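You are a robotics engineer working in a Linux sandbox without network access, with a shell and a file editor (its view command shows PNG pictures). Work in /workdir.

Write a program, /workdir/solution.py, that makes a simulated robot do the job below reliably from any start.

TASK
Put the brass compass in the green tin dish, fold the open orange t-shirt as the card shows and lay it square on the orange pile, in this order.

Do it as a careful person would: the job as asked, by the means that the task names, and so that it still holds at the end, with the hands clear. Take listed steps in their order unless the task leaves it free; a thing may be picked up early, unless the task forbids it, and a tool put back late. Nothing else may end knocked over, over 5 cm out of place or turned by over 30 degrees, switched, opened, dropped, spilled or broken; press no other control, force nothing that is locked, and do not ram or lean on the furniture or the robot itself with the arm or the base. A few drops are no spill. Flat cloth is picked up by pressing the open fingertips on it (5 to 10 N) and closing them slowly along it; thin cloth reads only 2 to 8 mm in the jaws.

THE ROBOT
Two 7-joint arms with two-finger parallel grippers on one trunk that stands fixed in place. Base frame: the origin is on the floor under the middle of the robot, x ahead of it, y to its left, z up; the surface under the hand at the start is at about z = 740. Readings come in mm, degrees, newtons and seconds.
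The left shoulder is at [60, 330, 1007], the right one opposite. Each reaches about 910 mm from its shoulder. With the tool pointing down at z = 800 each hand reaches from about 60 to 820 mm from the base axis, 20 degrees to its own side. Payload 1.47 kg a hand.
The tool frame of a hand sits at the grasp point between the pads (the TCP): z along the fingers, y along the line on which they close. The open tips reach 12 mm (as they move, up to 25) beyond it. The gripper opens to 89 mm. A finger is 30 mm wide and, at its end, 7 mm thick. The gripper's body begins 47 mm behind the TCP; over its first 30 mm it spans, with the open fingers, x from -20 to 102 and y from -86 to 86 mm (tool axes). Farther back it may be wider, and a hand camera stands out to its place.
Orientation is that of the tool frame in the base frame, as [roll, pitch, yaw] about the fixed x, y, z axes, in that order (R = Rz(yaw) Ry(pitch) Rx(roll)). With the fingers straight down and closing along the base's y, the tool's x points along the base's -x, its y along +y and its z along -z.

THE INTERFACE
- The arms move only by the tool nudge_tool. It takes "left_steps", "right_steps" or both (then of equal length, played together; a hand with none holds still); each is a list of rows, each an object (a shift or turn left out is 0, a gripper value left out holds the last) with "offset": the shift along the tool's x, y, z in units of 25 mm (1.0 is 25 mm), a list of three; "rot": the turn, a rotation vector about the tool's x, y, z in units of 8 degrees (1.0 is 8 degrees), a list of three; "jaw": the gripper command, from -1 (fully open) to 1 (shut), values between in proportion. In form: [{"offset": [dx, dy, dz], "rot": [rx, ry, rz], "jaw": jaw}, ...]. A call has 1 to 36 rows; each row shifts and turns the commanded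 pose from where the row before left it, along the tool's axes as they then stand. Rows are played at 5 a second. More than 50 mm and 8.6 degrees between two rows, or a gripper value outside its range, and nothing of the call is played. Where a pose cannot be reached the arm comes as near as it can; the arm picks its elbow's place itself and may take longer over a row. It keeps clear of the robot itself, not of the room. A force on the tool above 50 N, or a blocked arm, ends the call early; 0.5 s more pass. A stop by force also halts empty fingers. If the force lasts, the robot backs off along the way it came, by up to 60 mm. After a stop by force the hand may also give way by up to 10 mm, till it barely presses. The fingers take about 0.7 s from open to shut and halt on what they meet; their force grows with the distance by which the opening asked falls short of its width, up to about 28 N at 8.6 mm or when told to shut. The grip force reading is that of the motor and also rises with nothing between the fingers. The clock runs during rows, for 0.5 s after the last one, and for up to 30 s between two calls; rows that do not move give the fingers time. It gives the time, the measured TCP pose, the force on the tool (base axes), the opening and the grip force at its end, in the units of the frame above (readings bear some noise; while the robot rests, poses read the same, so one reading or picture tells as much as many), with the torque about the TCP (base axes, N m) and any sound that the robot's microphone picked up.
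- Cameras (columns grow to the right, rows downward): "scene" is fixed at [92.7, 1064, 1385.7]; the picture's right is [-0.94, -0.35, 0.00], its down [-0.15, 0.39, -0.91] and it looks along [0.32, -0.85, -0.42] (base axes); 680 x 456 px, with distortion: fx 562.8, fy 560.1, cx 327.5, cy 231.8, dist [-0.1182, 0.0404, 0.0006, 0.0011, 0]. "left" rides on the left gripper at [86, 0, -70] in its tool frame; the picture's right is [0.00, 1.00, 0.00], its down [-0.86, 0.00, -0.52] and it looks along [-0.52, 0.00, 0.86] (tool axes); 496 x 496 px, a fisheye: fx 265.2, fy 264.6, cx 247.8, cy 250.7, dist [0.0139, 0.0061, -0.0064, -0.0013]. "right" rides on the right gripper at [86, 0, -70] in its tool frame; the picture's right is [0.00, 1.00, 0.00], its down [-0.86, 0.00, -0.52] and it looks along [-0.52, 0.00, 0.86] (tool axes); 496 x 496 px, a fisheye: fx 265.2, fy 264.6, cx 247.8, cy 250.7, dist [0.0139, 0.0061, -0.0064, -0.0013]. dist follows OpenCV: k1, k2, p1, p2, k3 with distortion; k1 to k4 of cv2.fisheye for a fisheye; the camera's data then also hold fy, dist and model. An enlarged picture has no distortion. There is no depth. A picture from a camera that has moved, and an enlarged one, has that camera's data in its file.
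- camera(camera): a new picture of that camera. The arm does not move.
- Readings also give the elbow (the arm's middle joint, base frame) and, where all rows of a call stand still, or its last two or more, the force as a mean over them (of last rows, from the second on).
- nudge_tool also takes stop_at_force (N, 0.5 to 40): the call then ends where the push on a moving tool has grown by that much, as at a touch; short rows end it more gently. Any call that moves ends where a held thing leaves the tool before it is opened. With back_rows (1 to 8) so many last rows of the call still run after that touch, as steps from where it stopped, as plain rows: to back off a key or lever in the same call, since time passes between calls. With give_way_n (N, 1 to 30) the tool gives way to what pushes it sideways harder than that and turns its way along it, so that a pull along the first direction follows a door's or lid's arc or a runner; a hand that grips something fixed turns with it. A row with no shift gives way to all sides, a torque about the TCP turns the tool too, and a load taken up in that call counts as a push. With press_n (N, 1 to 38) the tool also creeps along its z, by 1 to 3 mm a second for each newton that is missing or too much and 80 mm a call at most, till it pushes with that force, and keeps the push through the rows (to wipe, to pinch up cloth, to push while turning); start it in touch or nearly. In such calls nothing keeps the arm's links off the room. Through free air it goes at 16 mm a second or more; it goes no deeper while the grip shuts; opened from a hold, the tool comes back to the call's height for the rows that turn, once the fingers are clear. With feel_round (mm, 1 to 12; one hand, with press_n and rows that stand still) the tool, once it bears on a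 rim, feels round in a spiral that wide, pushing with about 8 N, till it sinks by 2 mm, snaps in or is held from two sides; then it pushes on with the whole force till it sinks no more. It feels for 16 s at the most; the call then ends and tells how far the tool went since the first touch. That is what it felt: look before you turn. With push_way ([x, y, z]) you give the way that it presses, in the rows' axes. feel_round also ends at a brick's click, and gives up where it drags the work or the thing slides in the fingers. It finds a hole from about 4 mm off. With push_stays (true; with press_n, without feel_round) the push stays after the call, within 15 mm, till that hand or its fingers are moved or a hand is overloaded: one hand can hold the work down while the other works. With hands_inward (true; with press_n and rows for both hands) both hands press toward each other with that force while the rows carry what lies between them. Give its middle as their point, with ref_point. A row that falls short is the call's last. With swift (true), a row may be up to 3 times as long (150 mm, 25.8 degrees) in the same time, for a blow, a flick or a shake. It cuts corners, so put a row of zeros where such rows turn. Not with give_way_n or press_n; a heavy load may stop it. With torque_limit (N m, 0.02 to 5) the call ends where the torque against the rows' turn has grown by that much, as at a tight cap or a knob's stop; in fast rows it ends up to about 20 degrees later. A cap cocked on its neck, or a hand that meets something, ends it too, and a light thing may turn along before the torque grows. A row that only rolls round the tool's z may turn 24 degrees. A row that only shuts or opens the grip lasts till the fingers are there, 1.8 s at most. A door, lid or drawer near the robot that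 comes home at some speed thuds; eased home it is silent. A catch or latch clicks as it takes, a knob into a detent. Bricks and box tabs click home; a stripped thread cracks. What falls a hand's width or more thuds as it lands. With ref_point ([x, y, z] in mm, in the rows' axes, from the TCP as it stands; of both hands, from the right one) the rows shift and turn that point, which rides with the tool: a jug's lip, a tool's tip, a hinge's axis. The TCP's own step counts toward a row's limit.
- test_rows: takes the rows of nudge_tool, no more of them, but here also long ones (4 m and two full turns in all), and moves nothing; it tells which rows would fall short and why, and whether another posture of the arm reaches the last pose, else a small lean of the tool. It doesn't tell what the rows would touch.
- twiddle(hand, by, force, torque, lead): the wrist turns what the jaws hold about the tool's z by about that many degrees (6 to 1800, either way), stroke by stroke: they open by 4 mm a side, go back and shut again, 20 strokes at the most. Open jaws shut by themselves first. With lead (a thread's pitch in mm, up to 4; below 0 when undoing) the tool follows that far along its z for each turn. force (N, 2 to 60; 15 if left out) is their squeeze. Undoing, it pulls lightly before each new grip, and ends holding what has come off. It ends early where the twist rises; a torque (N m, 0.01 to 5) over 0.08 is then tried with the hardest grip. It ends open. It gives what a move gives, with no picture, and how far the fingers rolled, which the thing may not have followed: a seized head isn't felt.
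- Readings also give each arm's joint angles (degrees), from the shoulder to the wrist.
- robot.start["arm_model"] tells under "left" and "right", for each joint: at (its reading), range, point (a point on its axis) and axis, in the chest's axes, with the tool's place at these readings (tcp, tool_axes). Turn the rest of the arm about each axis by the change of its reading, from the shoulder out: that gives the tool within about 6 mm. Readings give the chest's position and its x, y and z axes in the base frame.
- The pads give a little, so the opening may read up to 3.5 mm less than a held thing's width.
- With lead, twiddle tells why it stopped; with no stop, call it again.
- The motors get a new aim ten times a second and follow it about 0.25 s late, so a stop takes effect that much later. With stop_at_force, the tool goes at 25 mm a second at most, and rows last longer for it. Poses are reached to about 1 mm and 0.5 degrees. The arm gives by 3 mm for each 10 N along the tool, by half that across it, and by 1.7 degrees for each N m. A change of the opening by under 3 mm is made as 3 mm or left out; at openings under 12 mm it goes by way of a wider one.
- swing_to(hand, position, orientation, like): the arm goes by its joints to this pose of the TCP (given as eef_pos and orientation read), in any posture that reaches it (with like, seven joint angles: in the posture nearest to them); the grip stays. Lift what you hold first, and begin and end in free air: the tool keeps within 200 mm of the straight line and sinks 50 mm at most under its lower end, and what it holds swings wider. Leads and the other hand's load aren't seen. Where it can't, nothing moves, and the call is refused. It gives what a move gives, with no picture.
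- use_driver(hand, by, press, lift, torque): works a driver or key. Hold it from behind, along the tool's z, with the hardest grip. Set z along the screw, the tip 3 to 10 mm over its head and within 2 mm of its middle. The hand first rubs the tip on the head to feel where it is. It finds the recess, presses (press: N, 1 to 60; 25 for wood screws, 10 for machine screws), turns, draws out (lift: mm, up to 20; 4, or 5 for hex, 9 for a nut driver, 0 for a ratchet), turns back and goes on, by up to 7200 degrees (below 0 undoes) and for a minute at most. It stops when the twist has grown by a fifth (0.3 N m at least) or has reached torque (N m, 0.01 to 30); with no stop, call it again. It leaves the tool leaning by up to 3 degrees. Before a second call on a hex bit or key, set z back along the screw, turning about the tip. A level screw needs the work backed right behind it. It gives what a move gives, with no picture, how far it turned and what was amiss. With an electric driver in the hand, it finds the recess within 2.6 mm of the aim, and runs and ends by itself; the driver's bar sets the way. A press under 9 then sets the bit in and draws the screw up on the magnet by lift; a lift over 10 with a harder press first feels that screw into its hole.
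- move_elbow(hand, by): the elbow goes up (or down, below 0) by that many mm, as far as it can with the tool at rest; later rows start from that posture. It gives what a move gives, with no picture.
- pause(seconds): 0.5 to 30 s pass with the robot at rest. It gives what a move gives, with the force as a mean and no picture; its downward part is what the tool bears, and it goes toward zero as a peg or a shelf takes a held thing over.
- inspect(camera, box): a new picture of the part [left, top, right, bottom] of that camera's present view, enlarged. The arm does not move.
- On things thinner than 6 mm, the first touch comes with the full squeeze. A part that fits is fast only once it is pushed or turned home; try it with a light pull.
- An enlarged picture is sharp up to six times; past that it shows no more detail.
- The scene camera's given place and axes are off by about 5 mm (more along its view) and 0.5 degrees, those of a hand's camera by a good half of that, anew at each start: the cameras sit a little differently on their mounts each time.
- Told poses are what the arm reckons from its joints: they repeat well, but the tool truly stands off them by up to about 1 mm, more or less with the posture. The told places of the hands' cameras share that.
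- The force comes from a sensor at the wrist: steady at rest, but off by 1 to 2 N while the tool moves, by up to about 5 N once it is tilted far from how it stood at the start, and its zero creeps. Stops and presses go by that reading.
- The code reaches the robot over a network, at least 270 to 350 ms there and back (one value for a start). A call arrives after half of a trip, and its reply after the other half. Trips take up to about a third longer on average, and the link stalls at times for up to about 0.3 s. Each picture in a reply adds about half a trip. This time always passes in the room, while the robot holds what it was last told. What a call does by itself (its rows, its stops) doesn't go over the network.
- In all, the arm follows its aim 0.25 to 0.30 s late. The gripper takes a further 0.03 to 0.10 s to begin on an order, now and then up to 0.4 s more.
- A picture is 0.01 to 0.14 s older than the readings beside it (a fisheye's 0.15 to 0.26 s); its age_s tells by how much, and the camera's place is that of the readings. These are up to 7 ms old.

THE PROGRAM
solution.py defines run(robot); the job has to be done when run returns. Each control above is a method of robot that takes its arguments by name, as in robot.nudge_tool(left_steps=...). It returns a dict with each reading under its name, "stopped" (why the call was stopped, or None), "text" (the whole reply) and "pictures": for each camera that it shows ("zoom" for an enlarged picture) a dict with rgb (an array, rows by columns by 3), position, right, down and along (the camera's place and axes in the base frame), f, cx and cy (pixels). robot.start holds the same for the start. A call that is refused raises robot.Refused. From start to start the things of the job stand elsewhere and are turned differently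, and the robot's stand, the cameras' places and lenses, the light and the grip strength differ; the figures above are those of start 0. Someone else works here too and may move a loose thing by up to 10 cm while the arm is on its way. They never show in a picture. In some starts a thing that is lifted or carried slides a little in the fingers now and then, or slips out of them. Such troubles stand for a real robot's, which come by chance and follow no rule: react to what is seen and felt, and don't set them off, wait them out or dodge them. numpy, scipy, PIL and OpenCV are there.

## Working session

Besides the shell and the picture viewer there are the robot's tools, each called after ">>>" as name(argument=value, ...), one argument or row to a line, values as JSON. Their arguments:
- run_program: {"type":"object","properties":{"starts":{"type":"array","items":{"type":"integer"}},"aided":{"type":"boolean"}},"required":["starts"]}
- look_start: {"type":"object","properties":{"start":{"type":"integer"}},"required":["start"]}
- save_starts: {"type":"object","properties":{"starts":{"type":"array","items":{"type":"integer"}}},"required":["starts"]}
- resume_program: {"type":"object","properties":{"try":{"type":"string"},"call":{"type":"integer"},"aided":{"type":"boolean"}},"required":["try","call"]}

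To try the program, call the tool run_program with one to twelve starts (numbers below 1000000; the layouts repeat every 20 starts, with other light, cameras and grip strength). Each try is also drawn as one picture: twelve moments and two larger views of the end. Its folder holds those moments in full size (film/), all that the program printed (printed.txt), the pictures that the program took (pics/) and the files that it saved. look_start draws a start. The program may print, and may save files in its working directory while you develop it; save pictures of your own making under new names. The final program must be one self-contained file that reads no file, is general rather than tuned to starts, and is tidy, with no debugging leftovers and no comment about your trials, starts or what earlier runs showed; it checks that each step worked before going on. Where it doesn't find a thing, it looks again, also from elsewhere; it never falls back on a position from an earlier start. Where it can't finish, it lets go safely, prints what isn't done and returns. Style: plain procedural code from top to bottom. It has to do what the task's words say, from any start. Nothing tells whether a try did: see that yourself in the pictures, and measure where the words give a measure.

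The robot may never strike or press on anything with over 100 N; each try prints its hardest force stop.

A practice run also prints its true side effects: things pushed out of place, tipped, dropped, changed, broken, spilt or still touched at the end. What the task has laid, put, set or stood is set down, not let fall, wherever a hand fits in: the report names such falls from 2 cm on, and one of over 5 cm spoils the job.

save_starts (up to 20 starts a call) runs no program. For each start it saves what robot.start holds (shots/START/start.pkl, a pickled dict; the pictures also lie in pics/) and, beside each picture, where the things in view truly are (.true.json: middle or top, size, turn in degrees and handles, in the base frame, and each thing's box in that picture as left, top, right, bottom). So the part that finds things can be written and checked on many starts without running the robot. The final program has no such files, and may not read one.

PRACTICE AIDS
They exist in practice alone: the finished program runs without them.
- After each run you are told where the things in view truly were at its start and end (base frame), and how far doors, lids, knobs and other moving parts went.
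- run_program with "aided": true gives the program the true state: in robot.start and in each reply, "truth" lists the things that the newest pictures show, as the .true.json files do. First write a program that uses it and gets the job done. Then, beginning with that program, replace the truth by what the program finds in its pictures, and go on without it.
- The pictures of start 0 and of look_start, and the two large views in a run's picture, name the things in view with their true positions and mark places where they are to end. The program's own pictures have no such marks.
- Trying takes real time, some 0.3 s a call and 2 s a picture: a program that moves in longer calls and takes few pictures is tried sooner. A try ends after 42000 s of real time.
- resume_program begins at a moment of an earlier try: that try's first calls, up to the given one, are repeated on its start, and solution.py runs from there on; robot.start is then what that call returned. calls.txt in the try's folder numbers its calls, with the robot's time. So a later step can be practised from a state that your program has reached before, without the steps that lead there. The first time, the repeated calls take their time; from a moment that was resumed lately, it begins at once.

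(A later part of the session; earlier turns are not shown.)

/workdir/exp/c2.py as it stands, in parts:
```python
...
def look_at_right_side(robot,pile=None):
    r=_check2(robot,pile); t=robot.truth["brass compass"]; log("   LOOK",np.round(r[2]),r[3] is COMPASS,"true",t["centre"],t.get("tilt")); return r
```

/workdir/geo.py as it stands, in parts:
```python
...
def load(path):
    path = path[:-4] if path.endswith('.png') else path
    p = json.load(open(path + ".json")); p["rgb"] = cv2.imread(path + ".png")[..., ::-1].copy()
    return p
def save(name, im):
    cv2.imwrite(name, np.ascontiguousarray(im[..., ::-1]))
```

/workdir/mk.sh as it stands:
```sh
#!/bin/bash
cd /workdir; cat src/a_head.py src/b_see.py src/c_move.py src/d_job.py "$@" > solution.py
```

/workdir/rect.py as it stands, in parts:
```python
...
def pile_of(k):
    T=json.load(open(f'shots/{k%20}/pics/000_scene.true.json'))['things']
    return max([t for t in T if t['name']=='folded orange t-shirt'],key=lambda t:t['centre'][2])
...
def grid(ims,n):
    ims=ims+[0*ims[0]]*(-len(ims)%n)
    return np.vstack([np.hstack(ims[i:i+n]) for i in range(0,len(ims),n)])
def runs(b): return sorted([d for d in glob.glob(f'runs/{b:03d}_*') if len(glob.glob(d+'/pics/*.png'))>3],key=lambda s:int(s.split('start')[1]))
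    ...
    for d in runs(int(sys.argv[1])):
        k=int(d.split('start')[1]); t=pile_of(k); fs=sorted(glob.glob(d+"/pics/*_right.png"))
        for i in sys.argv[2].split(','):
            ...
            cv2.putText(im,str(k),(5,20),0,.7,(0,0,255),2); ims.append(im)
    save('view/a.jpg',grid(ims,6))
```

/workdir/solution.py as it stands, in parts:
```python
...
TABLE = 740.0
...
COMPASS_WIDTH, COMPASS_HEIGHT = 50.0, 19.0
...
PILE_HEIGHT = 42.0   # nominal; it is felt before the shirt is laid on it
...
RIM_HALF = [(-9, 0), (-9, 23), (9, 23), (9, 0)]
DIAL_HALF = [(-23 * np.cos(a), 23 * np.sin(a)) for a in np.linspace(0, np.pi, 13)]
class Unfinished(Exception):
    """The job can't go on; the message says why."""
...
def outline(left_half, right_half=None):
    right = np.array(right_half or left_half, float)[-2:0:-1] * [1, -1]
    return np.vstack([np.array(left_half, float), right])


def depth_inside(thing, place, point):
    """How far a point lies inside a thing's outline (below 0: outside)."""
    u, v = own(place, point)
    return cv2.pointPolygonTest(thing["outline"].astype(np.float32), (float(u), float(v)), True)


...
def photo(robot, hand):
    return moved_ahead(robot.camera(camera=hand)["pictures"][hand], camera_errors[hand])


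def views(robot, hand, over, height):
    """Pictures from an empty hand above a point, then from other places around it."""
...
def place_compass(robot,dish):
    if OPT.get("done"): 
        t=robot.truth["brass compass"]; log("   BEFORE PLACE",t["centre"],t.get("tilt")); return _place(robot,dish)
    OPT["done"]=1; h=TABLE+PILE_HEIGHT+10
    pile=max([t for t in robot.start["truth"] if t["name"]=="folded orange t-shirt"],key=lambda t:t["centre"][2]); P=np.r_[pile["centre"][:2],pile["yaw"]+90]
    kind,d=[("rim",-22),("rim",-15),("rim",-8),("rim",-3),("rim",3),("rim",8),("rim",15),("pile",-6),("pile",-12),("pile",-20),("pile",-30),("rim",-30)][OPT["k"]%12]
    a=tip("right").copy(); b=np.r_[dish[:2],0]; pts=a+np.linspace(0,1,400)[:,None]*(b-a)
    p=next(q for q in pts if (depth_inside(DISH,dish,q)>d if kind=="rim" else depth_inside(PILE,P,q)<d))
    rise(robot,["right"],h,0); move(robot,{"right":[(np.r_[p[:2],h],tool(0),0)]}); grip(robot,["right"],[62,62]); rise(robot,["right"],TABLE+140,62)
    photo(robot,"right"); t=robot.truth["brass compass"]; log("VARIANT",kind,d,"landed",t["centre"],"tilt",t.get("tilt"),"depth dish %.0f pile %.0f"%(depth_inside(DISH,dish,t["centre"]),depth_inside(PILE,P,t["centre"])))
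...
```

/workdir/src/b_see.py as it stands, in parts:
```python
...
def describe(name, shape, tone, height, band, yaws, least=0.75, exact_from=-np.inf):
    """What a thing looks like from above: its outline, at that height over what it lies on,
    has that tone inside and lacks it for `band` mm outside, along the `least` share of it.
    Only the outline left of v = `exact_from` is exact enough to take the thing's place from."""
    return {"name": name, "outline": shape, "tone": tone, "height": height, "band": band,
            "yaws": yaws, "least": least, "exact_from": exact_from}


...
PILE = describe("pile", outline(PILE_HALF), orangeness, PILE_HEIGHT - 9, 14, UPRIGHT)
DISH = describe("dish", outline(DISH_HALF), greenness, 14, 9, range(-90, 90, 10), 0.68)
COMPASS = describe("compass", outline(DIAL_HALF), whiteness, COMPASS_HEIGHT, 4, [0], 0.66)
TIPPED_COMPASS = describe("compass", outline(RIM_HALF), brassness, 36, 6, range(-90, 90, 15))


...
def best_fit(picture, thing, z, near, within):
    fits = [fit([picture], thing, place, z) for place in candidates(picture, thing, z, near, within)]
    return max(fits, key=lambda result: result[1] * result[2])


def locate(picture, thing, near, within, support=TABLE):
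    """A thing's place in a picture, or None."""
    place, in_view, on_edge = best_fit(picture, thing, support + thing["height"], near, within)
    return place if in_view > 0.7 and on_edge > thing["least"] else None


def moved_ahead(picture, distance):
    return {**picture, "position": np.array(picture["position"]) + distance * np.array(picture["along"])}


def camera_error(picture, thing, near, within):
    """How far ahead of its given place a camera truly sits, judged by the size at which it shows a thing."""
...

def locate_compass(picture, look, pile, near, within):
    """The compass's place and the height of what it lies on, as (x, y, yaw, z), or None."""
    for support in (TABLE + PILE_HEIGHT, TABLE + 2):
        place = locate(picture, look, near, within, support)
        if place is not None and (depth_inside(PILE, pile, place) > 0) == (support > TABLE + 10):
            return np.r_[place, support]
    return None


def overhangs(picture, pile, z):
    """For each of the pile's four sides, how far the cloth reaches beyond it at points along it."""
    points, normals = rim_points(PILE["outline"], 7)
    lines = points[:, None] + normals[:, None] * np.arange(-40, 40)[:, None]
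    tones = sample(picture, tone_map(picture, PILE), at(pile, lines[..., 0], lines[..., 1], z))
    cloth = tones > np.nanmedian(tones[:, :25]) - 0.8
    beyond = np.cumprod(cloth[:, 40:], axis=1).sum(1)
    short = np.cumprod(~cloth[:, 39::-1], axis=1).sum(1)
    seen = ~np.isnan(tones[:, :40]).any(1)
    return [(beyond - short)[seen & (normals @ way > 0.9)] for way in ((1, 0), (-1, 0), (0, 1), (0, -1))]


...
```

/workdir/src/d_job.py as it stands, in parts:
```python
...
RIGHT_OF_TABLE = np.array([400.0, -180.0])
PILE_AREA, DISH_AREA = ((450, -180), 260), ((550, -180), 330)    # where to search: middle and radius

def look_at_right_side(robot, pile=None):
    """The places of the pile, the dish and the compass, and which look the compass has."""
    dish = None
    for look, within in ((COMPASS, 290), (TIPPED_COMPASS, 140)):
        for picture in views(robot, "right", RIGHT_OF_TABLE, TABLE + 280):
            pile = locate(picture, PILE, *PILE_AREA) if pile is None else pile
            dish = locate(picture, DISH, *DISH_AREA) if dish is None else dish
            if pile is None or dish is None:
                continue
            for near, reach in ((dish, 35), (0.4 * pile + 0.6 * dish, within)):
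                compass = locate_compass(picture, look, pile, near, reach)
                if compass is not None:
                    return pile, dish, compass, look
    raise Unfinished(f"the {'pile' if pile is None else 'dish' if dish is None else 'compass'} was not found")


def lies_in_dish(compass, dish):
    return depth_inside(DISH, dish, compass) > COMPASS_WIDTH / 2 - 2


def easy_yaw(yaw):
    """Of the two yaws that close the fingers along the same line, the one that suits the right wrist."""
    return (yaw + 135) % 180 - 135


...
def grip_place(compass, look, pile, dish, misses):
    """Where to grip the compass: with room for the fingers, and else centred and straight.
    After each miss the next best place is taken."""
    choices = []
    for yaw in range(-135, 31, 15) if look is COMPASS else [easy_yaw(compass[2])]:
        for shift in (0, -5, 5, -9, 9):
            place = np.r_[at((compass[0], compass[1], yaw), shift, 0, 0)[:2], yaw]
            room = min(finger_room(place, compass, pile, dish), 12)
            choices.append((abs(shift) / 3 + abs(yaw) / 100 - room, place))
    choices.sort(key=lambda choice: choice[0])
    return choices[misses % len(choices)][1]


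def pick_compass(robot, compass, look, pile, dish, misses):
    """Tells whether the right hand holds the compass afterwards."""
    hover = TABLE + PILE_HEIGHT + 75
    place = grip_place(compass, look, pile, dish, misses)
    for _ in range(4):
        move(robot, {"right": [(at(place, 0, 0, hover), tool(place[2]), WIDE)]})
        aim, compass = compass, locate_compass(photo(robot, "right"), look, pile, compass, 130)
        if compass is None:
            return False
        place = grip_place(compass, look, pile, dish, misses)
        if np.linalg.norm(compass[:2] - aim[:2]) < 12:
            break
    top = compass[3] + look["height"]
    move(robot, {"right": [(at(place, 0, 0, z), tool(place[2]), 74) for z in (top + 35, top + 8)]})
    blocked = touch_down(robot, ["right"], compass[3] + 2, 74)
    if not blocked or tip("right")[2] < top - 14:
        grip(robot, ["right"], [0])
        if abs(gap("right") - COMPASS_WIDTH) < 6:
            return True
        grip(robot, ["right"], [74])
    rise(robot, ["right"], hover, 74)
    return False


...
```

```bash
cd /workdir && python - <<'E'
p='src/b_see.py'; s=open(p).read()
s=s.replace('''TIPPED_COMPASS = describe("compass", outline(RIM_HALF), brassness, 36, 6, range(-90, 90, 15))
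''','''COMPASS_FACE_DOWN = describe("compass", outline(DIAL_HALF) * 1.09, brassness, COMPASS_HEIGHT, 6, [0], 0.72)
COMPASS_ON_EDGE = describe("compass", outline(RIM_HALF), brassness, 36, 6, range(-90, 90, 15), 0.8)
ANY_LOOK = [COMPASS, COMPASS_FACE_DOWN, COMPASS_ON_EDGE]
''')
old=s[s.index("def locate_compass("):s.index("def overhangs(")]
new='''def locate_compass(picture, looks, pile, near, within):
    """The best match among these looks of the compass: its place with the height of what it
    lies on, as (x, y, yaw, z), and the look. Both are None if nothing matches."""
    best, found = 0, (None, None)
    for look in looks:
        for support in (TABLE + PILE_HEIGHT, TABLE + 2):
            place, in_view, on_edge = best_fit(picture, look, support + look["height"], near, within)
            depth = depth_inside(PILE, pile, place)
            borne = depth > -18 if support > TABLE + 10 else depth < 0
            if borne and in_view > 0.7 and on_edge > max(look["least"], best):
                best, found = on_edge, (np.r_[place, support], look)
    return found


'''
s=s.replace(old,new); open(p,'w').write(s)
p='src/d_job.py'; s=open(p).read()
old=s[s.index("def look_at_right_side("):s.index("def lies_in_dish(")]
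new='''def look_at_right_side(robot, pile=None):
    """The places of the pile, the dish and the compass, and which look the compass has."""
    dish = None
    for picture in views(robot, "right", RIGHT_OF_TABLE, TABLE + 280):
        pile = locate(picture, PILE, *PILE_AREA) if pile is None else pile
        dish = locate(picture, DISH, *DISH_AREA) if dish is None else dish
        if pile is None or dish is None:
            continue
        between = 0.4 * pile + 0.6 * dish
        for near, within in ((dish, 35), (between, 290)):
            compass, look = locate_compass(picture, [COMPASS], pile, near, within)
            if compass is not None:
                return pile, dish, compass, look
    if pile is None or dish is None:
        raise Unfinished(f"the {'pile' if pile is None else 'dish'} was not found")
    # No dial shows, so the compass may have fallen over: look from closer by.
    for picture in views(robot, "right", between + [40, 0, 0], TABLE + 170):
        compass, look = locate_compass(picture, ANY_LOOK, pile, between, 150)
        if compass is not None:
            return pile, dish, compass, look
    raise Unfinished("the compass was not found")


'''
s=s.replace(old,new)
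s=s.replace("for yaw in range(-135, 31, 15) if look is COMPASS else [easy_yaw(compass[2])]:","for yaw in [easy_yaw(compass[2])] if look is COMPASS_ON_EDGE else range(-135, 31, 15):")
s=s.replace('''        aim, compass = compass, locate_compass(photo(robot, "right"), look, pile, compass, 130)
''','''        aim = compass
        compass, look = locate_compass(photo(robot, "right"), ANY_LOOK, pile, aim, 130)
''')
open(p,'w').write(s)
E
./mk.sh; cat > t22.py <<'E'
import sys,re,warnings,time; warnings.simplefilter('ignore')
from rect import *
from multiprocessing import Pool
import solution as S
def one(d):
    k=int(d.split('start')[1]); fs=sorted(glob.glob(d+'/pics/*_right.png'))
    T=[t for t in json.load(open(f'shots/{k%20}/pics/000_scene.true.json'))['things'] if t['name']=='brass compass'][0]['centre']
    e=S.camera_error(load(fs[1]),S.PILE,*S.PILE_AREA); P=S.moved_ahead(load(fs[2]),e)
    pile=S.locate(P,S.PILE,*S.PILE_AREA); dish=S.locate(P,S.DISH,*S.DISH_AREA); b=.4*pile+.6*dish
    f0=S.locate_compass(P,[S.COMPASS],pile,dish,35)[0]
    c,l=S.locate_compass(P,[S.COMPASS],pile,b,290)
    t=time.time(); Q=S.moved_ahead(load(fs[3]),e); c2,l2=S.locate_compass(Q,S.ANY_LOOK,pile,c,130); t=time.time()-t
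    sc=[S.best_fit(Q,x,782+x['height'],c,130)[2] for x in S.ANY_LOOK]+[S.best_fit(Q,x,742+x['height'],c,130)[2] for x in S.ANY_LOOK]
    return k,f0 is None,np.round(c[:2]-T[:2]),c[3],np.round(c2[:2]-T[:2]),c2[3],[x is l2 for x in S.ANY_LOOK].index(True),np.round(sc,2),S.grip_place(c2,l2,pile,dish,0)[2],round(t,1)
with Pool(6) as p:
    for r in p.map(one,runs(20)+runs(21)+runs(22)+runs(25)): print(*r)
E
python t22.py
```

```text
1012 True [-5. -2.] 782.0 [-4. -2.] 782.0 0 [1.   0.92 0.88 0.49 0.54 0.57] 0.0 1.7
1013 True [-2. -0.] 782.0 [-1.  0.] 782.0 0 [1.   0.77 0.6  0.44 0.5  0.6 ] 0.0 3.3
1014 True [4. 2.] 782.0 [2. 1.] 782.0 0 [1.   0.96 0.82 0.49 0.54 0.82] 0.0 3.8
1015 True [ 2. -3.] 782.0 [ 3. -3.] 782.0 0 [1.   0.88 0.82 0.5  0.52 0.5 ] 0.0 3.1
1016 True [ 0. -1.] 782.0 [1. 0.] 782.0 0 [1.   0.98 0.92 0.67 0.52 0.55] 0.0 2.8
1017 True [-0. -1.] 782.0 [-1. -0.] 782.0 0 [1.   1.   0.9  0.57 0.56 0.5 ] 0.0 3.4
1018 True [ 4. -3.] 782.0 [ 4. -3.] 782.0 0 [1.   0.88 0.52 0.47 0.5  0.52] 0.0 3.7
1019 True [2. 2.] 782.0 [2. 1.] 782.0 0 [1.   0.77 0.7  0.49 0.52 0.52] 0.0 2.7
1020 True [0. 2.] 782.0 [2. 2.] 782.0 0 [1.   0.71 0.72 0.42 0.52 0.68] 0.0 3.2
1021 True [3. 1.] 782.0 [4. 1.] 782.0 0 [1.   0.94 0.5  0.53 0.54 0.55] 0.0 3.3
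1022 True [3. 3.] 782.0 [1. 2.] 782.0 0 [1.   0.98 0.8  0.5  0.58 0.5 ] 0.0 2.9
1023 True [-1. -2.] 782.0 [-1. -2.] 782.0 0 [1.   0.85 0.48 0.49 0.54 0.57] 0.0 2.2
1024 True [-2. -3.] 782.0 [-1. -2.] 782.0 0 [1.   0.83 0.52 0.5  0.52 0.5 ] 0.0 2.6
1025 True [-3. -1.] 782.0 [-3. -1.] 782.0 0 [1.   0.98 0.68 0.53 0.5  0.55] 0.0 2.6
1026 True [-2. -5.] 782.0 [-1. -4.] 782.0 0 [1.   0.9  0.6  0.51 0.54 0.5 ] 0.0 3.2
1027 True [-3.  1.] 782.0 [-2.  1.] 782.0 0 [1.   0.69 0.88 0.42 0.52 0.5 ] 0.0 3.6
1028 True [-5. -2.] 782.0 [-5. -0.] 782.0 0 [1.   0.62 0.55 0.4  0.5  0.55] 0.0 3.4
1029 True [-6. -3.] 782.0 [-5. -2.] 782.0 0 [1.   0.85 0.48 0.46 0.48 0.55] 0.0 2.9
1030 True [-2. -0.] 782.0 [-2. -0.] 782.0 0 [1.   0.83 0.8  0.46 0.54 0.45] 0.0 3.3
1031 True [0. 1.] 782.0 [-1.  0.] 782.0 0 [1.   0.92 0.65 0.46 0.52 0.52] 0.0 2.5
1032 True [-1. -4.] 782.0 [ 0. -3.] 782.0 0 [1.   0.67 0.6  0.43 0.56 0.62] 0.0 3.3
1033 True [-5. -3.] 782.0 [-3. -2.] 782.0 0 [1.   0.77 0.6  0.54 0.52 0.65] 0.0 3.4
1034 True [-4. -3.] 782.0 [-4. -3.] 782.0 0 [1.   0.75 0.78 0.43 0.52 0.48] 0.0 2.6
1035 True [3. 2.] 782.0 [4. 4.] 782.0 0 [1.   0.92 0.75 0.56 0.52 0.55] 0.0 3.6
1036 True [-2. -0.] 782.0 [-2. -0.] 782.0 0 [1.   0.85 0.82 0.43 0.52 0.57] 0.0 3.1
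1037 True [-2. -1.] 782.0 [-1. -2.] 782.0 0 [1.   0.88 0.85 0.46 0.54 0.55] 0.0 2.6
1038 True [1. 1.] 782.0 [1. 1.] 782.0 0 [1.   0.79 0.5  0.46 0.52 0.5 ] 0.0 3.5
1039 True [-1.  0.] 782.0 [-0. -0.] 782.0 0 [1.   0.67 0.72 0.47 0.54 0.7 ] 0.0 3.2
1040 True [ 0. -3.] 782.0 [ 1. -2.] 782.0 0 [1.   0.88 0.55 0.53 0.52 0.52] 0.0 2.9
1041 True [ 1. -3.] 782.0 [ 0. -3.] 782.0 0 [1.   0.5  0.5  0.42 0.56 0.8 ] 0.0 3.6
1042 True [3. 2.] 782.0 [-2.  2.] 782.0 1 [0.78 1.   0.57 0.61 0.58 0.52] 0.0 3.4
1043 True [2. 0.] 782.0 [2. 1.] 782.0 0 [1.   1.   0.55 0.56 0.52 0.57] 0.0 3.7
1044 True [ 2. -3.] 782.0 [ 3. -2.] 782.0 0 [1.   0.67 0.48 0.42 0.52 0.48] 0.0 2.8
1045 True [1. 0.] 782.0 [ 1. -1.] 782.0 0 [1.   0.9  0.92 0.47 0.54 0.48] 0.0 3.6
1046 True [-2.  0.] 782.0 [0. 0.] 782.0 0 [1.   0.94 0.48 0.57 0.54 0.55] 0.0 3.0
1047 True [-3. -1.] 782.0 [-4. -2.] 782.0 0 [1.   1.   0.8  0.43 0.54 0.5 ] 0.0 3.5
140 True [-1.  3.] 782.0 [0. 3.] 782.0 0 [1.   0.92 0.5  0.54 0.52 0.57] 0.0 3.6
141 True [-0.  1.] 782.0 [0. 0.] 782.0 0 [1.   0.79 0.52 0.49 0.54 0.52] 0.0 4.1
142 True [3. 3.] 782.0 [2. 1.] 782.0 0 [1.   0.71 0.82 0.43 0.56 0.6 ] 0.0 3.3
143 True [1. 0.] 782.0 [ 1. -0.] 782.0 0 [1.   0.62 0.5  0.43 0.54 0.52] 0.0 2.5
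144 True [-2. -2.] 782.0 [-1. -1.] 782.0 0 [1.   0.92 0.52 0.47 0.54 0.57] 0.0 3.5
145 True [ 2. -1.] 782.0 [ 1. -1.] 782.0 0 [1.   0.98 0.88 0.47 0.52 0.5 ] 0.0 3.8
146 True [-4. -3.] 782.0 [-2. -2.] 782.0 0 [1.   0.81 0.42 0.4  0.52 0.5 ] 0.0 3.6
147 True [-4. -2.] 782.0 [-3. -2.] 782.0 0 [1.   0.85 0.8  0.42 0.52 0.52] 0.0 3.2
148 True [-4. -2.] 782.0 [-3. -2.] 782.0 0 [1.   0.9  0.55 0.56 0.52 0.55] 0.0 3.4
149 True [1. 1.] 782.0 [0. 1.] 782.0 0 [1.   0.77 0.57 0.44 0.52 0.52] 0.0 3.7
150 True [ 1. -1.] 782.0 [-1. -2.] 782.0 0 [1.   0.75 0.78 0.43 0.54 0.5 ] 0.0 4.2
151 True [-2.  0.] 782.0 [-1. -1.] 782.0 0 [1.   1.   0.78 0.54 0.52 0.55] 0.0 3.1
```

```bash
cd /workdir && python - <<'E'
p='src/b_see.py'; s=open(p).read()
old=s[s.index("def locate_compass("):s.index("def overhangs(")]
new='''def locate_compass(picture, looks, pile, near, within):
    """The compass's place with the height of what it lies on, as (x, y, yaw, z), and
    the first of these looks that it has. Both are None if it isn't seen."""
    for look in looks:
        best, compass = look["least"], None
        for support in (TABLE + PILE_HEIGHT, TABLE + 2):
            place, in_view, on_edge = best_fit(picture, look, support + look["height"], near, within)
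            depth = depth_inside(PILE, pile, place)
            borne = depth > -18 if support > TABLE + 10 else depth < 0
            if borne and in_view > 0.7 and on_edge > best:
                best, compass = on_edge, np.r_[place, support]
        if compass is not None:
            return compass, look
    return None, None


'''
s=s.replace(old,new); open(p,'w').write(s)
E
./mk.sh; python t22.py | awk '{print $1,$2,$(NF-2),$(NF-1),$NF}' | tr '\n' ';' | cut -c1-900; echo; python t22.py | grep -c "782.0 0 \["; ./mk.sh src/dev.py exp/c2.py; sed -i 's/r\[3\] is COMPASS/[x is r[3] for x in ANY_LOOK].index(True)/' exp/c2.py; ./mk.sh src/dev.py exp/c2.py; python -c "import solution"
```

```text
1012 True 0.57] 0.0 1.7;1013 True ] 0.0 1.9;1014 True 0.82] 0.0 1.3;1015 True ] 0.0 2.1;1016 True 0.55] 0.0 1.7;1017 True ] 0.0 1.5;1018 True 0.52] 0.0 1.9;1019 True 0.52] 0.0 1.8;1020 True 0.68] 0.0 1.8;1021 True 0.55] 0.0 1.6;1022 True ] 0.0 1.4;1023 True 0.57] 0.0 1.7;1024 True ] 0.0 2.0;1025 True 0.55] 0.0 0.7;1026 True ] 0.0 1.7;1027 True ] 0.0 2.0;1028 True 0.55] 0.0 2.3;1029 True 0.55] 0.0 2.0;1030 True 0.45] 0.0 2.3;1031 True 0.52] 0.0 2.0;1032 True 0.62] 0.0 1.1;1033 True 0.65] 0.0 2.1;1034 True 0.48] 0.0 1.4;1035 True 0.55] 0.0 1.3;1036 True 0.57] 0.0 1.3;1037 True 0.55] 0.0 1.5;1038 True ] 0.0 2.0;1039 True ] 0.0 1.5;1040 True 0.52] 0.0 1.9;1041 True ] 0.0 1.2;1042 True 0.52] 0.0 0.4;1043 True 0.57] 0.0 1.8;1044 True 0.48] 0.0 1.3;1045 True 0.48] 0.0 1.4;1046 True 0.55] 0.0 0.8;1047 True ] 0.0 1.5;140 True 0.57] 0.0 1.8;141 True 0.52] 0.0 1.5;142 True ] 0.0 1.2;143 True 0.52] 

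48
```

>>> run_program(
  starts=[162,163,164,165,167,168,169,170],
  aided=true,
)

```text
start 162: the program ran to its end; ended at 96 s after 54 calls; force stops 0; side effects: none; picture: runs/026_start162/film.png
truly, at the start (base frame, mm): brass compass middle [425.0, -266.0, 791.0], turned -44.0 degrees; compass dish top [649.0, -274.0, 744.0], turned -80.0 degrees; orange t-shirt middle [512.0, 180.0, 742.0], its own corners (two of the hem, then the upper outer ends) [[262.0, 317.0, 742.0], [303.0, -14.0, 742.0], [657.0, -56.0, 743.0], [595.0, 444.0, 743.0]], the middle of its top edge [713.0, 205.0, 742.0], 100% lying open; folded orange t-shirt middle [431.0, -269.0, 771.0], turned -68.0 degrees; folded orange t-shirt middle [439.0, -261.0, 750.0], turned -70.0 degrees; green tin dish middle [649.0, -274.0, 750.0], turned -80.0 degrees
truly, at the end (base frame, mm): brass compass middle [643.0, -276.0, 768.0], turned -91.0 degrees; compass dish top [649.0, -274.0, 744.0], turned -80.0 degrees; orange t-shirt middle [512.0, 180.0, 742.0], its own corners (two of the hem, then the upper outer ends) [[262.0, 317.0, 742.0], [303.0, -14.0, 742.0], [657.0, -56.0, 743.0], [595.0, 444.0, 743.0]], the middle of its top edge [713.0, 205.0, 742.0], 100% lying open; green tin dish middle [649.0, -274.0, 750.0], turned -80.0 degrees; folded orange t-shirt middle [426.0, -270.0, 771.0], turned -70.0 degrees; folded orange t-shirt middle [436.0, -261.0, 750.0], turned -72.0 degrees; folding card middle [823.0, -177.0, 873.0], turned -90.0 degrees
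Not done: fold the t-shirt and lay it square on the pile (dev: stop after the compass).

start 163: the program ran to its end; ended at 62 s after 36 calls; force stops 0; side effects: none; picture: runs/026_start163/film.png
truly, at the start (base frame, mm): brass compass middle [445.0, -240.0, 791.0], turned -65.0 degrees; compass dish top [684.0, -304.0, 744.0], turned -92.0 degrees; orange t-shirt middle [553.0, 149.0, 742.0], its own corners (two of the hem, then the upper outer ends) [[304.0, 287.0, 742.0], [343.0, -43.0, 742.0], [696.0, -88.0, 743.0], [637.0, 413.0, 743.0]], the middle of its top edge [754.0, 173.0, 742.0], 100% lying open; folded orange t-shirt middle [450.0, -244.0, 771.0], turned -88.0 degrees; folded orange t-shirt middle [460.0, -240.0, 750.0], turned -91.0 degrees; green tin dish middle [684.0, -304.0, 750.0], turned -92.0 degrees
truly, at the end (base frame, mm): brass compass middle [682.0, -309.0, 753.0], turned -158.0 degrees; compass dish top [684.0, -304.0, 744.0], turned -92.0 degrees; orange t-shirt middle [553.0, 149.0, 742.0], its own corners (two of the hem, then the upper outer ends) [[304.0, 287.0, 742.0], [343.0, -43.0, 742.0], [696.0, -88.0, 743.0], [637.0, 413.0, 743.0]], the middle of its top edge [754.0, 173.0, 742.0], 100% lying open; folded orange t-shirt middle [449.0, -244.0, 771.0], turned -89.0 degrees; folded orange t-shirt middle [458.0, -240.0, 750.0], turned -92.0 degrees; green tin dish middle [684.0, -304.0, 750.0], turned -92.0 degrees; folding card middle [889.0, -173.0, 873.0], turned -87.0 degrees
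Not done: fold the t-shirt and lay it square on the pile (dev: stop after the compass).

start 164: the program ran to its end; ended at 39 s after 22 calls; force stops 0; side effects: brass compass was let fall 3 cm into its place; picture: runs/026_start164/film.png
truly, at the start (base frame, mm): brass compass middle [378.0, -116.0, 791.0], turned -68.0 degrees; compass dish top [597.0, -225.0, 744.0], turned -96.0 degrees; orange t-shirt middle [455.0, 203.0, 742.0], its own corners (two of the hem, then the upper outer ends) [[206.0, 342.0, 742.0], [244.0, 12.0, 742.0], [597.0, -35.0, 743.0], [541.0, 466.0, 743.0]], the middle of its top edge [657.0, 226.0, 742.0], 100% lying open; folded orange t-shirt middle [383.0, -121.0, 771.0], turned -92.0 degrees; folded orange t-shirt middle [393.0, -119.0, 750.0], turned -94.0 degrees; green tin dish middle [597.0, -225.0, 750.0], turned -96.0 degrees; folding card middle [785.0, -139.0, 873.0], turned -95.0 degrees
truly, at the end (base frame, mm): brass compass middle [572.0, -208.0, 762.0], turned -64.0 degrees; compass dish top [597.0, -225.0, 744.0], turned -96.0 degrees; orange t-shirt middle [455.0, 203.0, 742.0], its own corners (two of the hem, then the upper outer ends) [[206.0, 342.0, 742.0], [244.0, 12.0, 742.0], [597.0, -35.0, 743.0], [541.0, 466.0, 743.0]], the middle of its top edge [657.0, 226.0, 742.0], 100% lying open; folded orange t-shirt middle [383.0, -121.0, 771.0], turned -92.0 degrees; folded orange t-shirt middle [393.0, -119.0, 750.0], turned -94.0 degrees; green tin dish middle [597.0, -225.0, 750.0], turned -96.0 degrees; folding card middle [785.0, -139.0, 873.0], turned -95.0 degrees
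Not done: fold the t-shirt and lay it square on the pile (dev: stop after the compass).

start 165: the program ran to its end; ended at 33 s after 20 calls; force stops 0; side effects: brass compass was let fall 5 cm into its place; picture: runs/026_start165/film.png
truly, at the start (base frame, mm): brass compass middle [394.0, -259.0, 791.0], turned -59.0 degrees; compass dish top [669.0, -198.0, 744.0], turned -97.0 degrees; orange t-shirt middle [521.0, 166.0, 742.0], its own corners (two of the hem, then the upper outer ends) [[271.0, 303.0, 742.0], [312.0, -28.0, 742.0], [666.0, -71.0, 743.0], [604.0, 431.0, 743.0]], the middle of its top edge [722.0, 191.0, 742.0], 100% lying open; folded orange t-shirt middle [399.0, -263.0, 771.0], turned -83.0 degrees; folded orange t-shirt middle [411.0, -254.0, 750.0], turned -86.0 degrees; green tin dish middle [669.0, -198.0, 750.0], turned -97.0 degrees
truly, at the end (base frame, mm): brass compass middle [680.0, -192.0, 753.0], turned -99.0 degrees; compass dish top [669.0, -198.0, 744.0], turned -97.0 degrees; orange t-shirt middle [521.0, 166.0, 742.0], its own corners (two of the hem, then the upper outer ends) [[271.0, 303.0, 742.0], [312.0, -28.0, 742.0], [666.0, -71.0, 743.0], [604.0, 431.0, 743.0]], the middle of its top edge [722.0, 191.0, 742.0], 100% lying open; folded orange t-shirt middle [399.0, -263.0, 771.0], turned -83.0 degrees; folded orange t-shirt middle [411.0, -254.0, 750.0], turned -86.0 degrees; green tin dish middle [669.0, -198.0, 750.0], turned -97.0 degrees
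Not done: fold the t-shirt and lay it square on the pile (dev: stop after the compass).

start 167: the program ran to its end; ended at 53 s after 34 calls; force stops 0; side effects: none; picture: runs/026_start167/film.png
truly, at the start (base frame, mm): brass compass middle [398.0, -258.0, 791.0], turned -60.0 degrees; compass dish top [628.0, -244.0, 744.0], turned -96.0 degrees; orange t-shirt middle [521.0, 166.0, 742.0], its own corners (two of the hem, then the upper outer ends) [[271.0, 303.0, 742.0], [312.0, -28.0, 742.0], [666.0, -71.0, 743.0], [604.0, 431.0, 743.0]], the middle of its top edge [722.0, 191.0, 742.0], 100% lying open; folded orange t-shirt middle [403.0, -262.0, 771.0], turned -84.0 degrees; folded orange t-shirt middle [415.0, -254.0, 750.0], turned -86.0 degrees; green tin dish middle [628.0, -244.0, 750.0], turned -96.0 degrees
truly, at the end (base frame, mm): brass compass middle [629.0, -244.0, 753.0], turned -68.0 degrees; compass dish top [628.0, -244.0, 744.0], turned -96.0 degrees; orange t-shirt middle [521.0, 166.0, 742.0], its own corners (two of the hem, then the upper outer ends) [[271.0, 303.0, 742.0], [312.0, -28.0, 742.0], [666.0, -71.0, 743.0], [604.0, 431.0, 743.0]], the middle of its top edge [722.0, 191.0, 742.0], 100% lying open; folded orange t-shirt middle [403.0, -262.0, 771.0], turned -84.0 degrees; folded orange t-shirt middle [415.0, -254.0, 750.0], turned -86.0 degrees; green tin dish middle [628.0, -244.0, 750.0], turned -96.0 degrees
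Not done: fold the t-shirt and lay it square on the pile (dev: stop after the compass).

start 168: the program ran to its end; ended at 58 s after 36 calls; force stops 0; side effects: none; picture: runs/026_start168/film.png
truly, at the start (base frame, mm): brass compass middle [420.0, -151.0, 791.0], turned -76.0 degrees; compass dish top [650.0, -165.0, 744.0], turned -89.0 degrees; orange t-shirt middle [521.0, 216.0, 742.0], its own corners (two of the hem, then the upper outer ends) [[271.0, 353.0, 742.0], [312.0, 22.0, 742.0], [666.0, -21.0, 743.0], [604.0, 481.0, 743.0]], the middle of its top edge [722.0, 241.0, 742.0], 100% lying open; folded orange t-shirt middle [424.0, -157.0, 771.0], turned -100.0 degrees; folded orange t-shirt middle [433.0, -159.0, 750.0], turned -102.0 degrees; green tin dish middle [650.0, -165.0, 750.0], turned -89.0 degrees
truly, at the end (base frame, mm): brass compass middle [661.0, -168.0, 753.0], turned -4.0 degrees; compass dish top [654.0, -164.0, 744.0], turned -89.0 degrees; orange t-shirt middle [521.0, 216.0, 742.0], its own corners (two of the hem, then the upper outer ends) [[271.0, 353.0, 742.0], [312.0, 22.0, 742.0], [666.0, -21.0, 743.0], [604.0, 481.0, 743.0]], the middle of its top edge [722.0, 241.0, 742.0], 100% lying open; folded orange t-shirt middle [424.0, -157.0, 771.0], turned -100.0 degrees; folded orange t-shirt middle [433.0, -159.0, 750.0], turned -102.0 degrees; green tin dish middle [654.0, -164.0, 750.0], turned -89.0 degrees; folding card middle [822.0, -98.0, 873.0], turned -90.0 degrees
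Not done: fold the t-shirt and lay it square on the pile (dev: stop after the compass).

start 169: the program ran to its end; ended at 74 s after 44 calls; force stops 0; side effects: none; picture: runs/026_start169/film.png
truly, at the start (base frame, mm): brass compass middle [380.0, -172.0, 791.0], turned -67.0 degrees; compass dish top [598.0, -186.0, 744.0], turned -85.0 degrees; orange t-shirt middle [471.0, 216.0, 742.0], its own corners (two of the hem, then the upper outer ends) [[221.0, 353.0, 742.0], [262.0, 22.0, 742.0], [616.0, -21.0, 743.0], [554.0, 480.0, 743.0]], the middle of its top edge [672.0, 241.0, 742.0], 100% lying open; folded orange t-shirt middle [385.0, -177.0, 771.0], turned -91.0 degrees; folded orange t-shirt middle [395.0, -175.0, 750.0], turned -93.0 degrees; green tin dish middle [598.0, -186.0, 750.0], turned -85.0 degrees; folding card middle [779.0, -138.0, 873.0], turned -91.0 degrees
truly, at the end (base frame, mm): 
Not done: fold the t-shirt and lay it square on the pile (dev: stop after the compass).

start 170: the program ran to its end; ended at 74 s after 44 calls; force stops 0; side effects: none; picture: runs/026_start170/film.png
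truly, at the start (base frame, mm): brass compass middle [366.0, -224.0, 791.0], turned -50.0 degrees; compass dish top [595.0, -183.0, 744.0], turned -100.0 degrees; orange t-shirt middle [455.0, 223.0, 742.0], its own corners (two of the hem, then the upper outer ends) [[204.0, 359.0, 742.0], [246.0, 29.0, 742.0], [601.0, -13.0, 743.0], [537.0, 488.0, 743.0]], the middle of its top edge [656.0, 248.0, 742.0], 100% lying open; folded orange t-shirt middle [371.0, -227.0, 771.0], turned -74.0 degrees; folded orange t-shirt middle [381.0, -216.0, 750.0], turned -77.0 degrees; green tin dish middle [595.0, -183.0, 750.0], turned -100.0 degrees; folding card middle [784.0, -115.0, 873.0], turned -89.0 degrees
truly, at the end (base frame, mm): brass compass middle [578.0, -182.0, 753.0], turned -71.0 degrees; compass dish top [595.0, -183.0, 744.0], turned -100.0 degrees; orange t-shirt middle [455.0, 223.0, 742.0], its own corners (two of the hem, then the upper outer ends) [[204.0, 359.0, 742.0], [246.0, 29.0, 742.0], [601.0, -13.0, 743.0], [537.0, 488.0, 743.0]], the middle of its top edge [656.0, 248.0, 742.0], 100% lying open; folded orange t-shirt middle [371.0, -228.0, 771.0], turned -74.0 degrees; folded orange t-shirt middle [381.0, -216.0, 750.0], turned -77.0 degrees; green tin dish middle [595.0, -183.0, 750.0], turned -100.0 degrees; folding card middle [784.0, -115.0, 873.0], turned -89.0 degrees
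Not done: fold the t-shirt and lay it square on the pile (dev: stop after the compass).
```

```bash
cd /workdir && for k in 162 163 164 165 167 168 169 170; do echo "== $k"; grep -E "VARIANT|LOOK" runs/026_start$k/log.txt | cut -c1-110 | tail -n +2; done; ls runs/026_start169 runs/026_start169/pics | grep -v json | tr '\n' ' '; python - <<'E'
from rect import *
ims=[]
for k in (162,164,169):
    f=sorted(glob.glob(f'runs/026_start{k}/pics/*_right.png'))[-1]
    im=load(f)['rgb'][:400,48:448].copy(); cv2.putText(im,f'{k}',(5,20),0,.7,(0,0,255),2); ims.append(im)
save('view/a.jpg',grid(ims,3))
E
```

```text
== 162
VARIANT rim -8 landed [563.0, -295.0, 764.0] tilt 97 depth dish -37 pile -18
   LOOK [ 565. -297.  -12.  742.] 2 true [563.0, -295.0, 764.0] 97
   LOOK [ 653. -280.    8.  742.] 1 true [643.0, -276.0, 768.0] 97
== 163
VARIANT rim -3 landed [597.0, -281.0, 749.0] tilt 180 depth dish -33 pile -39
   LOOK [ 592. -283.    0.  742.] 0 true [597.0, -281.0, 749.0] 180
   LOOK [ 679. -311.    4.  742.] 0 true [682.0, -309.0, 753.0] 180
== 164
VARIANT rim 3 landed [571.0, -208.0, 762.0] tilt 23 depth dish 21 pile -89
   LOOK [ 575. -210.    2.  742.] 0 true [572.0, -208.0, 762.0] 23
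== 165
VARIANT rim 8 landed [680.0, -192.0, 753.0] tilt 180 depth dish 40 pile -181
   LOOK [ 681. -193.   -2.  742.] 0 true [680.0, -192.0, 753.0] 180
== 167
VARIANT pile -6 landed [505.0, -251.0, 791.0] tilt 0 depth dish -71 pile -7
   LOOK [ 504. -251.    1.  782.] 0 true [505.0, -251.0, 791.0] 0
   LOOK [ 628. -243.    1.  742.] 0 true [629.0, -244.0, 753.0] 0
== 168
VARIANT pile -12 landed [568.0, -184.0, 749.0] tilt 180 depth dish -34 pile -50
   LOOK [ 566. -187.    3.  742.] 0 true [568.0, -184.0, 749.0] 180
   LOOK [ 661. -171.   -1.  742.] 0 true [661.0, -168.0, 753.0] 180
== 169
VARIANT pile -20 landed [529.0, -178.0, 760.0] tilt 149 depth dish -17 pile -48
   LOOK [ 528. -178.   -1.  742.] 1 true [529.0, -178.0, 760.0] 149
   LOOK [ 606. -189.    3.  742.] 0 true [606.0, -186.0, 763.0] 151
== 170
VARIANT pile -30 landed [500.0, -202.0, 765.0] tilt 61 depth dish -42 pile -34
   LOOK [ 494. -205.   17.  742.] 2 true [500.0, -202.0, 765.0] 61
   LOOK [ 581. -185.   -2.  742.] 0 true [578.0, -182.0, 753.0] 0
runs/026_start169: calls.txt film film.png log.txt pics printed.txt solution.py  runs/026_start169/pics: 000_left.png 000_right.png 000_scene.png 002_right.png 004_left.png 007_right.png 009_right.png 019_right.png 022_right.png 025_right.png 027_right.png 030_right.png 032_right.png 035_right.png 037_right.png 045_left.png 053_right.png 
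```

View /workdir/view/a.jpg

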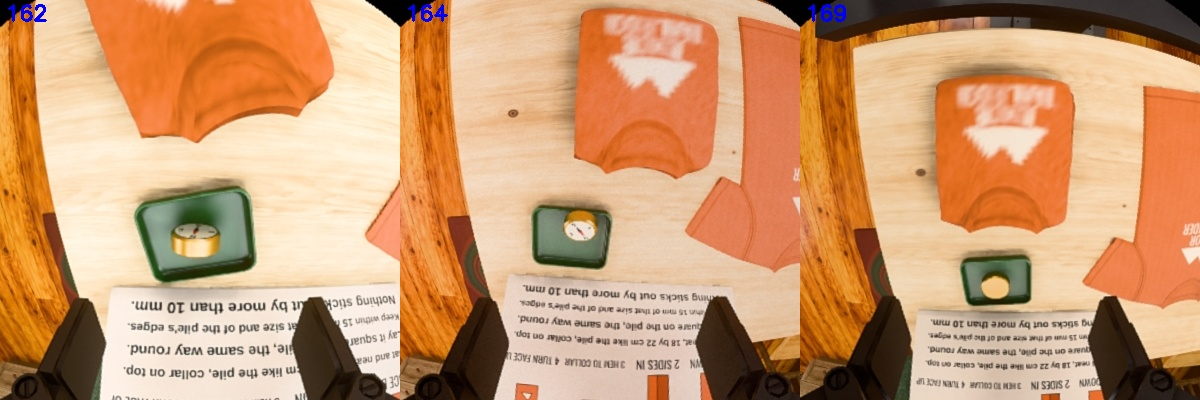

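```bash
cd /workdir && ./mk.sh && python -c "import solution" && (python -m pyflakes solution.py 2>/dev/null; awk 'length>120' solution.py | wc -l) && sed -n '/^def look_at_right_side/,/^def feel_pile_top/p' solution.py; grep -n "TIPPED\|free_yaw\|truth\|open(" solution.py; cp solution.py old/solution_027.py
```

```text
0
def look_at_right_side(robot, pile=None):
    """The places of the pile, the dish and the compass, and which look the compass has."""
    dish = None
    for picture in views(robot, "right", RIGHT_OF_TABLE, TABLE + 280):
        pile = locate(picture, PILE, *PILE_AREA) if pile is None else pile
        dish = locate(picture, DISH, *DISH_AREA) if dish is None else dish
        if pile is None or dish is None:
            continue
        between = 0.4 * pile + 0.6 * dish
        for near, within in ((dish, 35), (between, 290)):
            compass, look = locate_compass(picture, [COMPASS], pile, near, within)
            if compass is not None:
                return pile, dish, compass, look
    if pile is None or dish is None:
        raise Unfinished(f"the {'pile' if pile is None else 'dish'} was not found")
    # No dial shows, so the compass may have fallen over: look from closer by.
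    for picture in views(robot, "right", between + [40, 0, 0], TABLE + 170):
        compass, look = locate_compass(picture, ANY_LOOK, pile, between, 150)
        if compass is not None:
            return pile, dish, compass, look
    raise Unfinished("the compass was not found")


def lies_in_dish(compass, dish):
    return depth_inside(DISH, dish, compass) > COMPASS_WIDTH / 2 - 2


def easy_yaw(yaw):
    """Of the two yaws that close the fingers along the same line, the one that suits the right wrist."""
    return (yaw + 135) % 180 - 135


def finger_room(place, compass, pile, dish):
    """How far the fingers, coming down at a place, stay from the dish's rim and the pile's edge."""
    room = []
    for side in (1, -1):
        sweep = [at(place, u, side * v, 0) for u in (-15, 0, 15) for v in (26, 45)]
        depths = [depth_inside(DISH, dish, point) for point in sweep]
        room.append(max(min(depths) - 5, -max(depths)))
        if compass[3] < TABLE + 10:
            room += [-depth_inside(PILE, pile, point) for point in sweep]
    return min(room)


def grip_place(compass, look, pile, dish, misses):
    """Where to grip the compass: with room for the fingers, and else centred and straight.
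    After each miss the next best place is taken."""
    choices = []
    for yaw in [easy_yaw(compass[2])] if look is COMPASS_ON_EDGE else range(-135, 31, 15):
        for shift in (0, -5, 5, -9, 9):
            place = np.r_[at((compass[0], compass[1], yaw), shift, 0, 0)[:2], yaw]
            room = min(finger_room(place, compass, pile, dish), 12)
            choices.append((abs(shift) / 3 + abs(yaw) / 100 - room, place))
    choices.sort(key=lambda choice: choice[0])
    return choices[misses % len(choices)][1]


def pick_compass(robot, compass, look, pile, dish, misses):
    """Tells whether the right hand holds the compass afterwards."""
    hover = TABLE + PILE_HEIGHT + 75
    place = grip_place(compass, look, pile, dish, misses)
    for _ in range(4):
        move(robot, {"right": [(at(place, 0, 0, hover), tool(place[2]), WIDE)]})
        aim = compass
        compass, look = locate_compass(photo(robot, "right"), ANY_LOOK, pile, aim, 130)
        if compass is None:
            return False
        place = grip_place(compass, look, pile, dish, misses)
        if np.linalg.norm(compass[:2] - aim[:2]) < 12:
            break
    top = compass[3] + look["height"]
    move(robot, {"right": [(at(place, 0, 0, z), tool(place[2]), 74) for z in (top + 35, top + 8)]})
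    blocked = touch_down(robot, ["right"], compass[3] + 2, 74)
    if not blocked or tip("right")[2] < top - 14:
        grip(robot, ["right"], [0])
        if abs(gap("right") - COMPASS_WIDTH) < 6:
            return True
        grip(robot, ["right"], [74])
    rise(robot, ["right"], hover, 74)
    return False


def place_compass(robot, dish):
    """Carry the compass low to the dish, which the left hand's camera watches, and set it down."""
    height = TABLE + PILE_HEIGHT + 10
    rise(robot, ["right"], height, 0)
    for _ in range(4):
        move(robot, {"right": [(at(dish, 0, 0, height), tool(easy_yaw(dish[2])), 0)]})
        seen = locate(photo(robot, "left"), DISH, dish, 130)
        if gap("right") < 30 or seen is None or np.linalg.norm(seen[:2] - dish[:2]) < 14:
            break
        dish = seen
    if gap("right") > 30:
        move(robot, {"right": [(np.r_[tip("right")[:2], TABLE + DISH_HEIGHT + 14], axes("right"), 0)]})
        touch_down(robot, ["right"], TABLE, 0)
    grip(robot, ["right"], [62, 62])
    rise(robot, ["right"], TABLE + 140, 62)


def put_compass_in_dish(robot):
    misses = 0
    for _ in range(8):
        move(robot, {"right": [(np.r_[RIGHT_OF_TABLE, TABLE + 280], tool(0), WIDE)],
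                     "left": [(np.array([450, 110, TABLE + 300]), tool(0), WIDE)]})
        pile, dish, compass, look = look_at_right_side(robot)
        if lies_in_dish(compass, dish):
            return pile, dish
        if pick_compass(robot, compass, look, pile, dish, misses):
            place_compass(robot, dish)
            misses = 0
        else:
            misses += 1
    raise Unfinished("the compass could not be brought into the dish")


def feel_pile_top(robot, pile):
```

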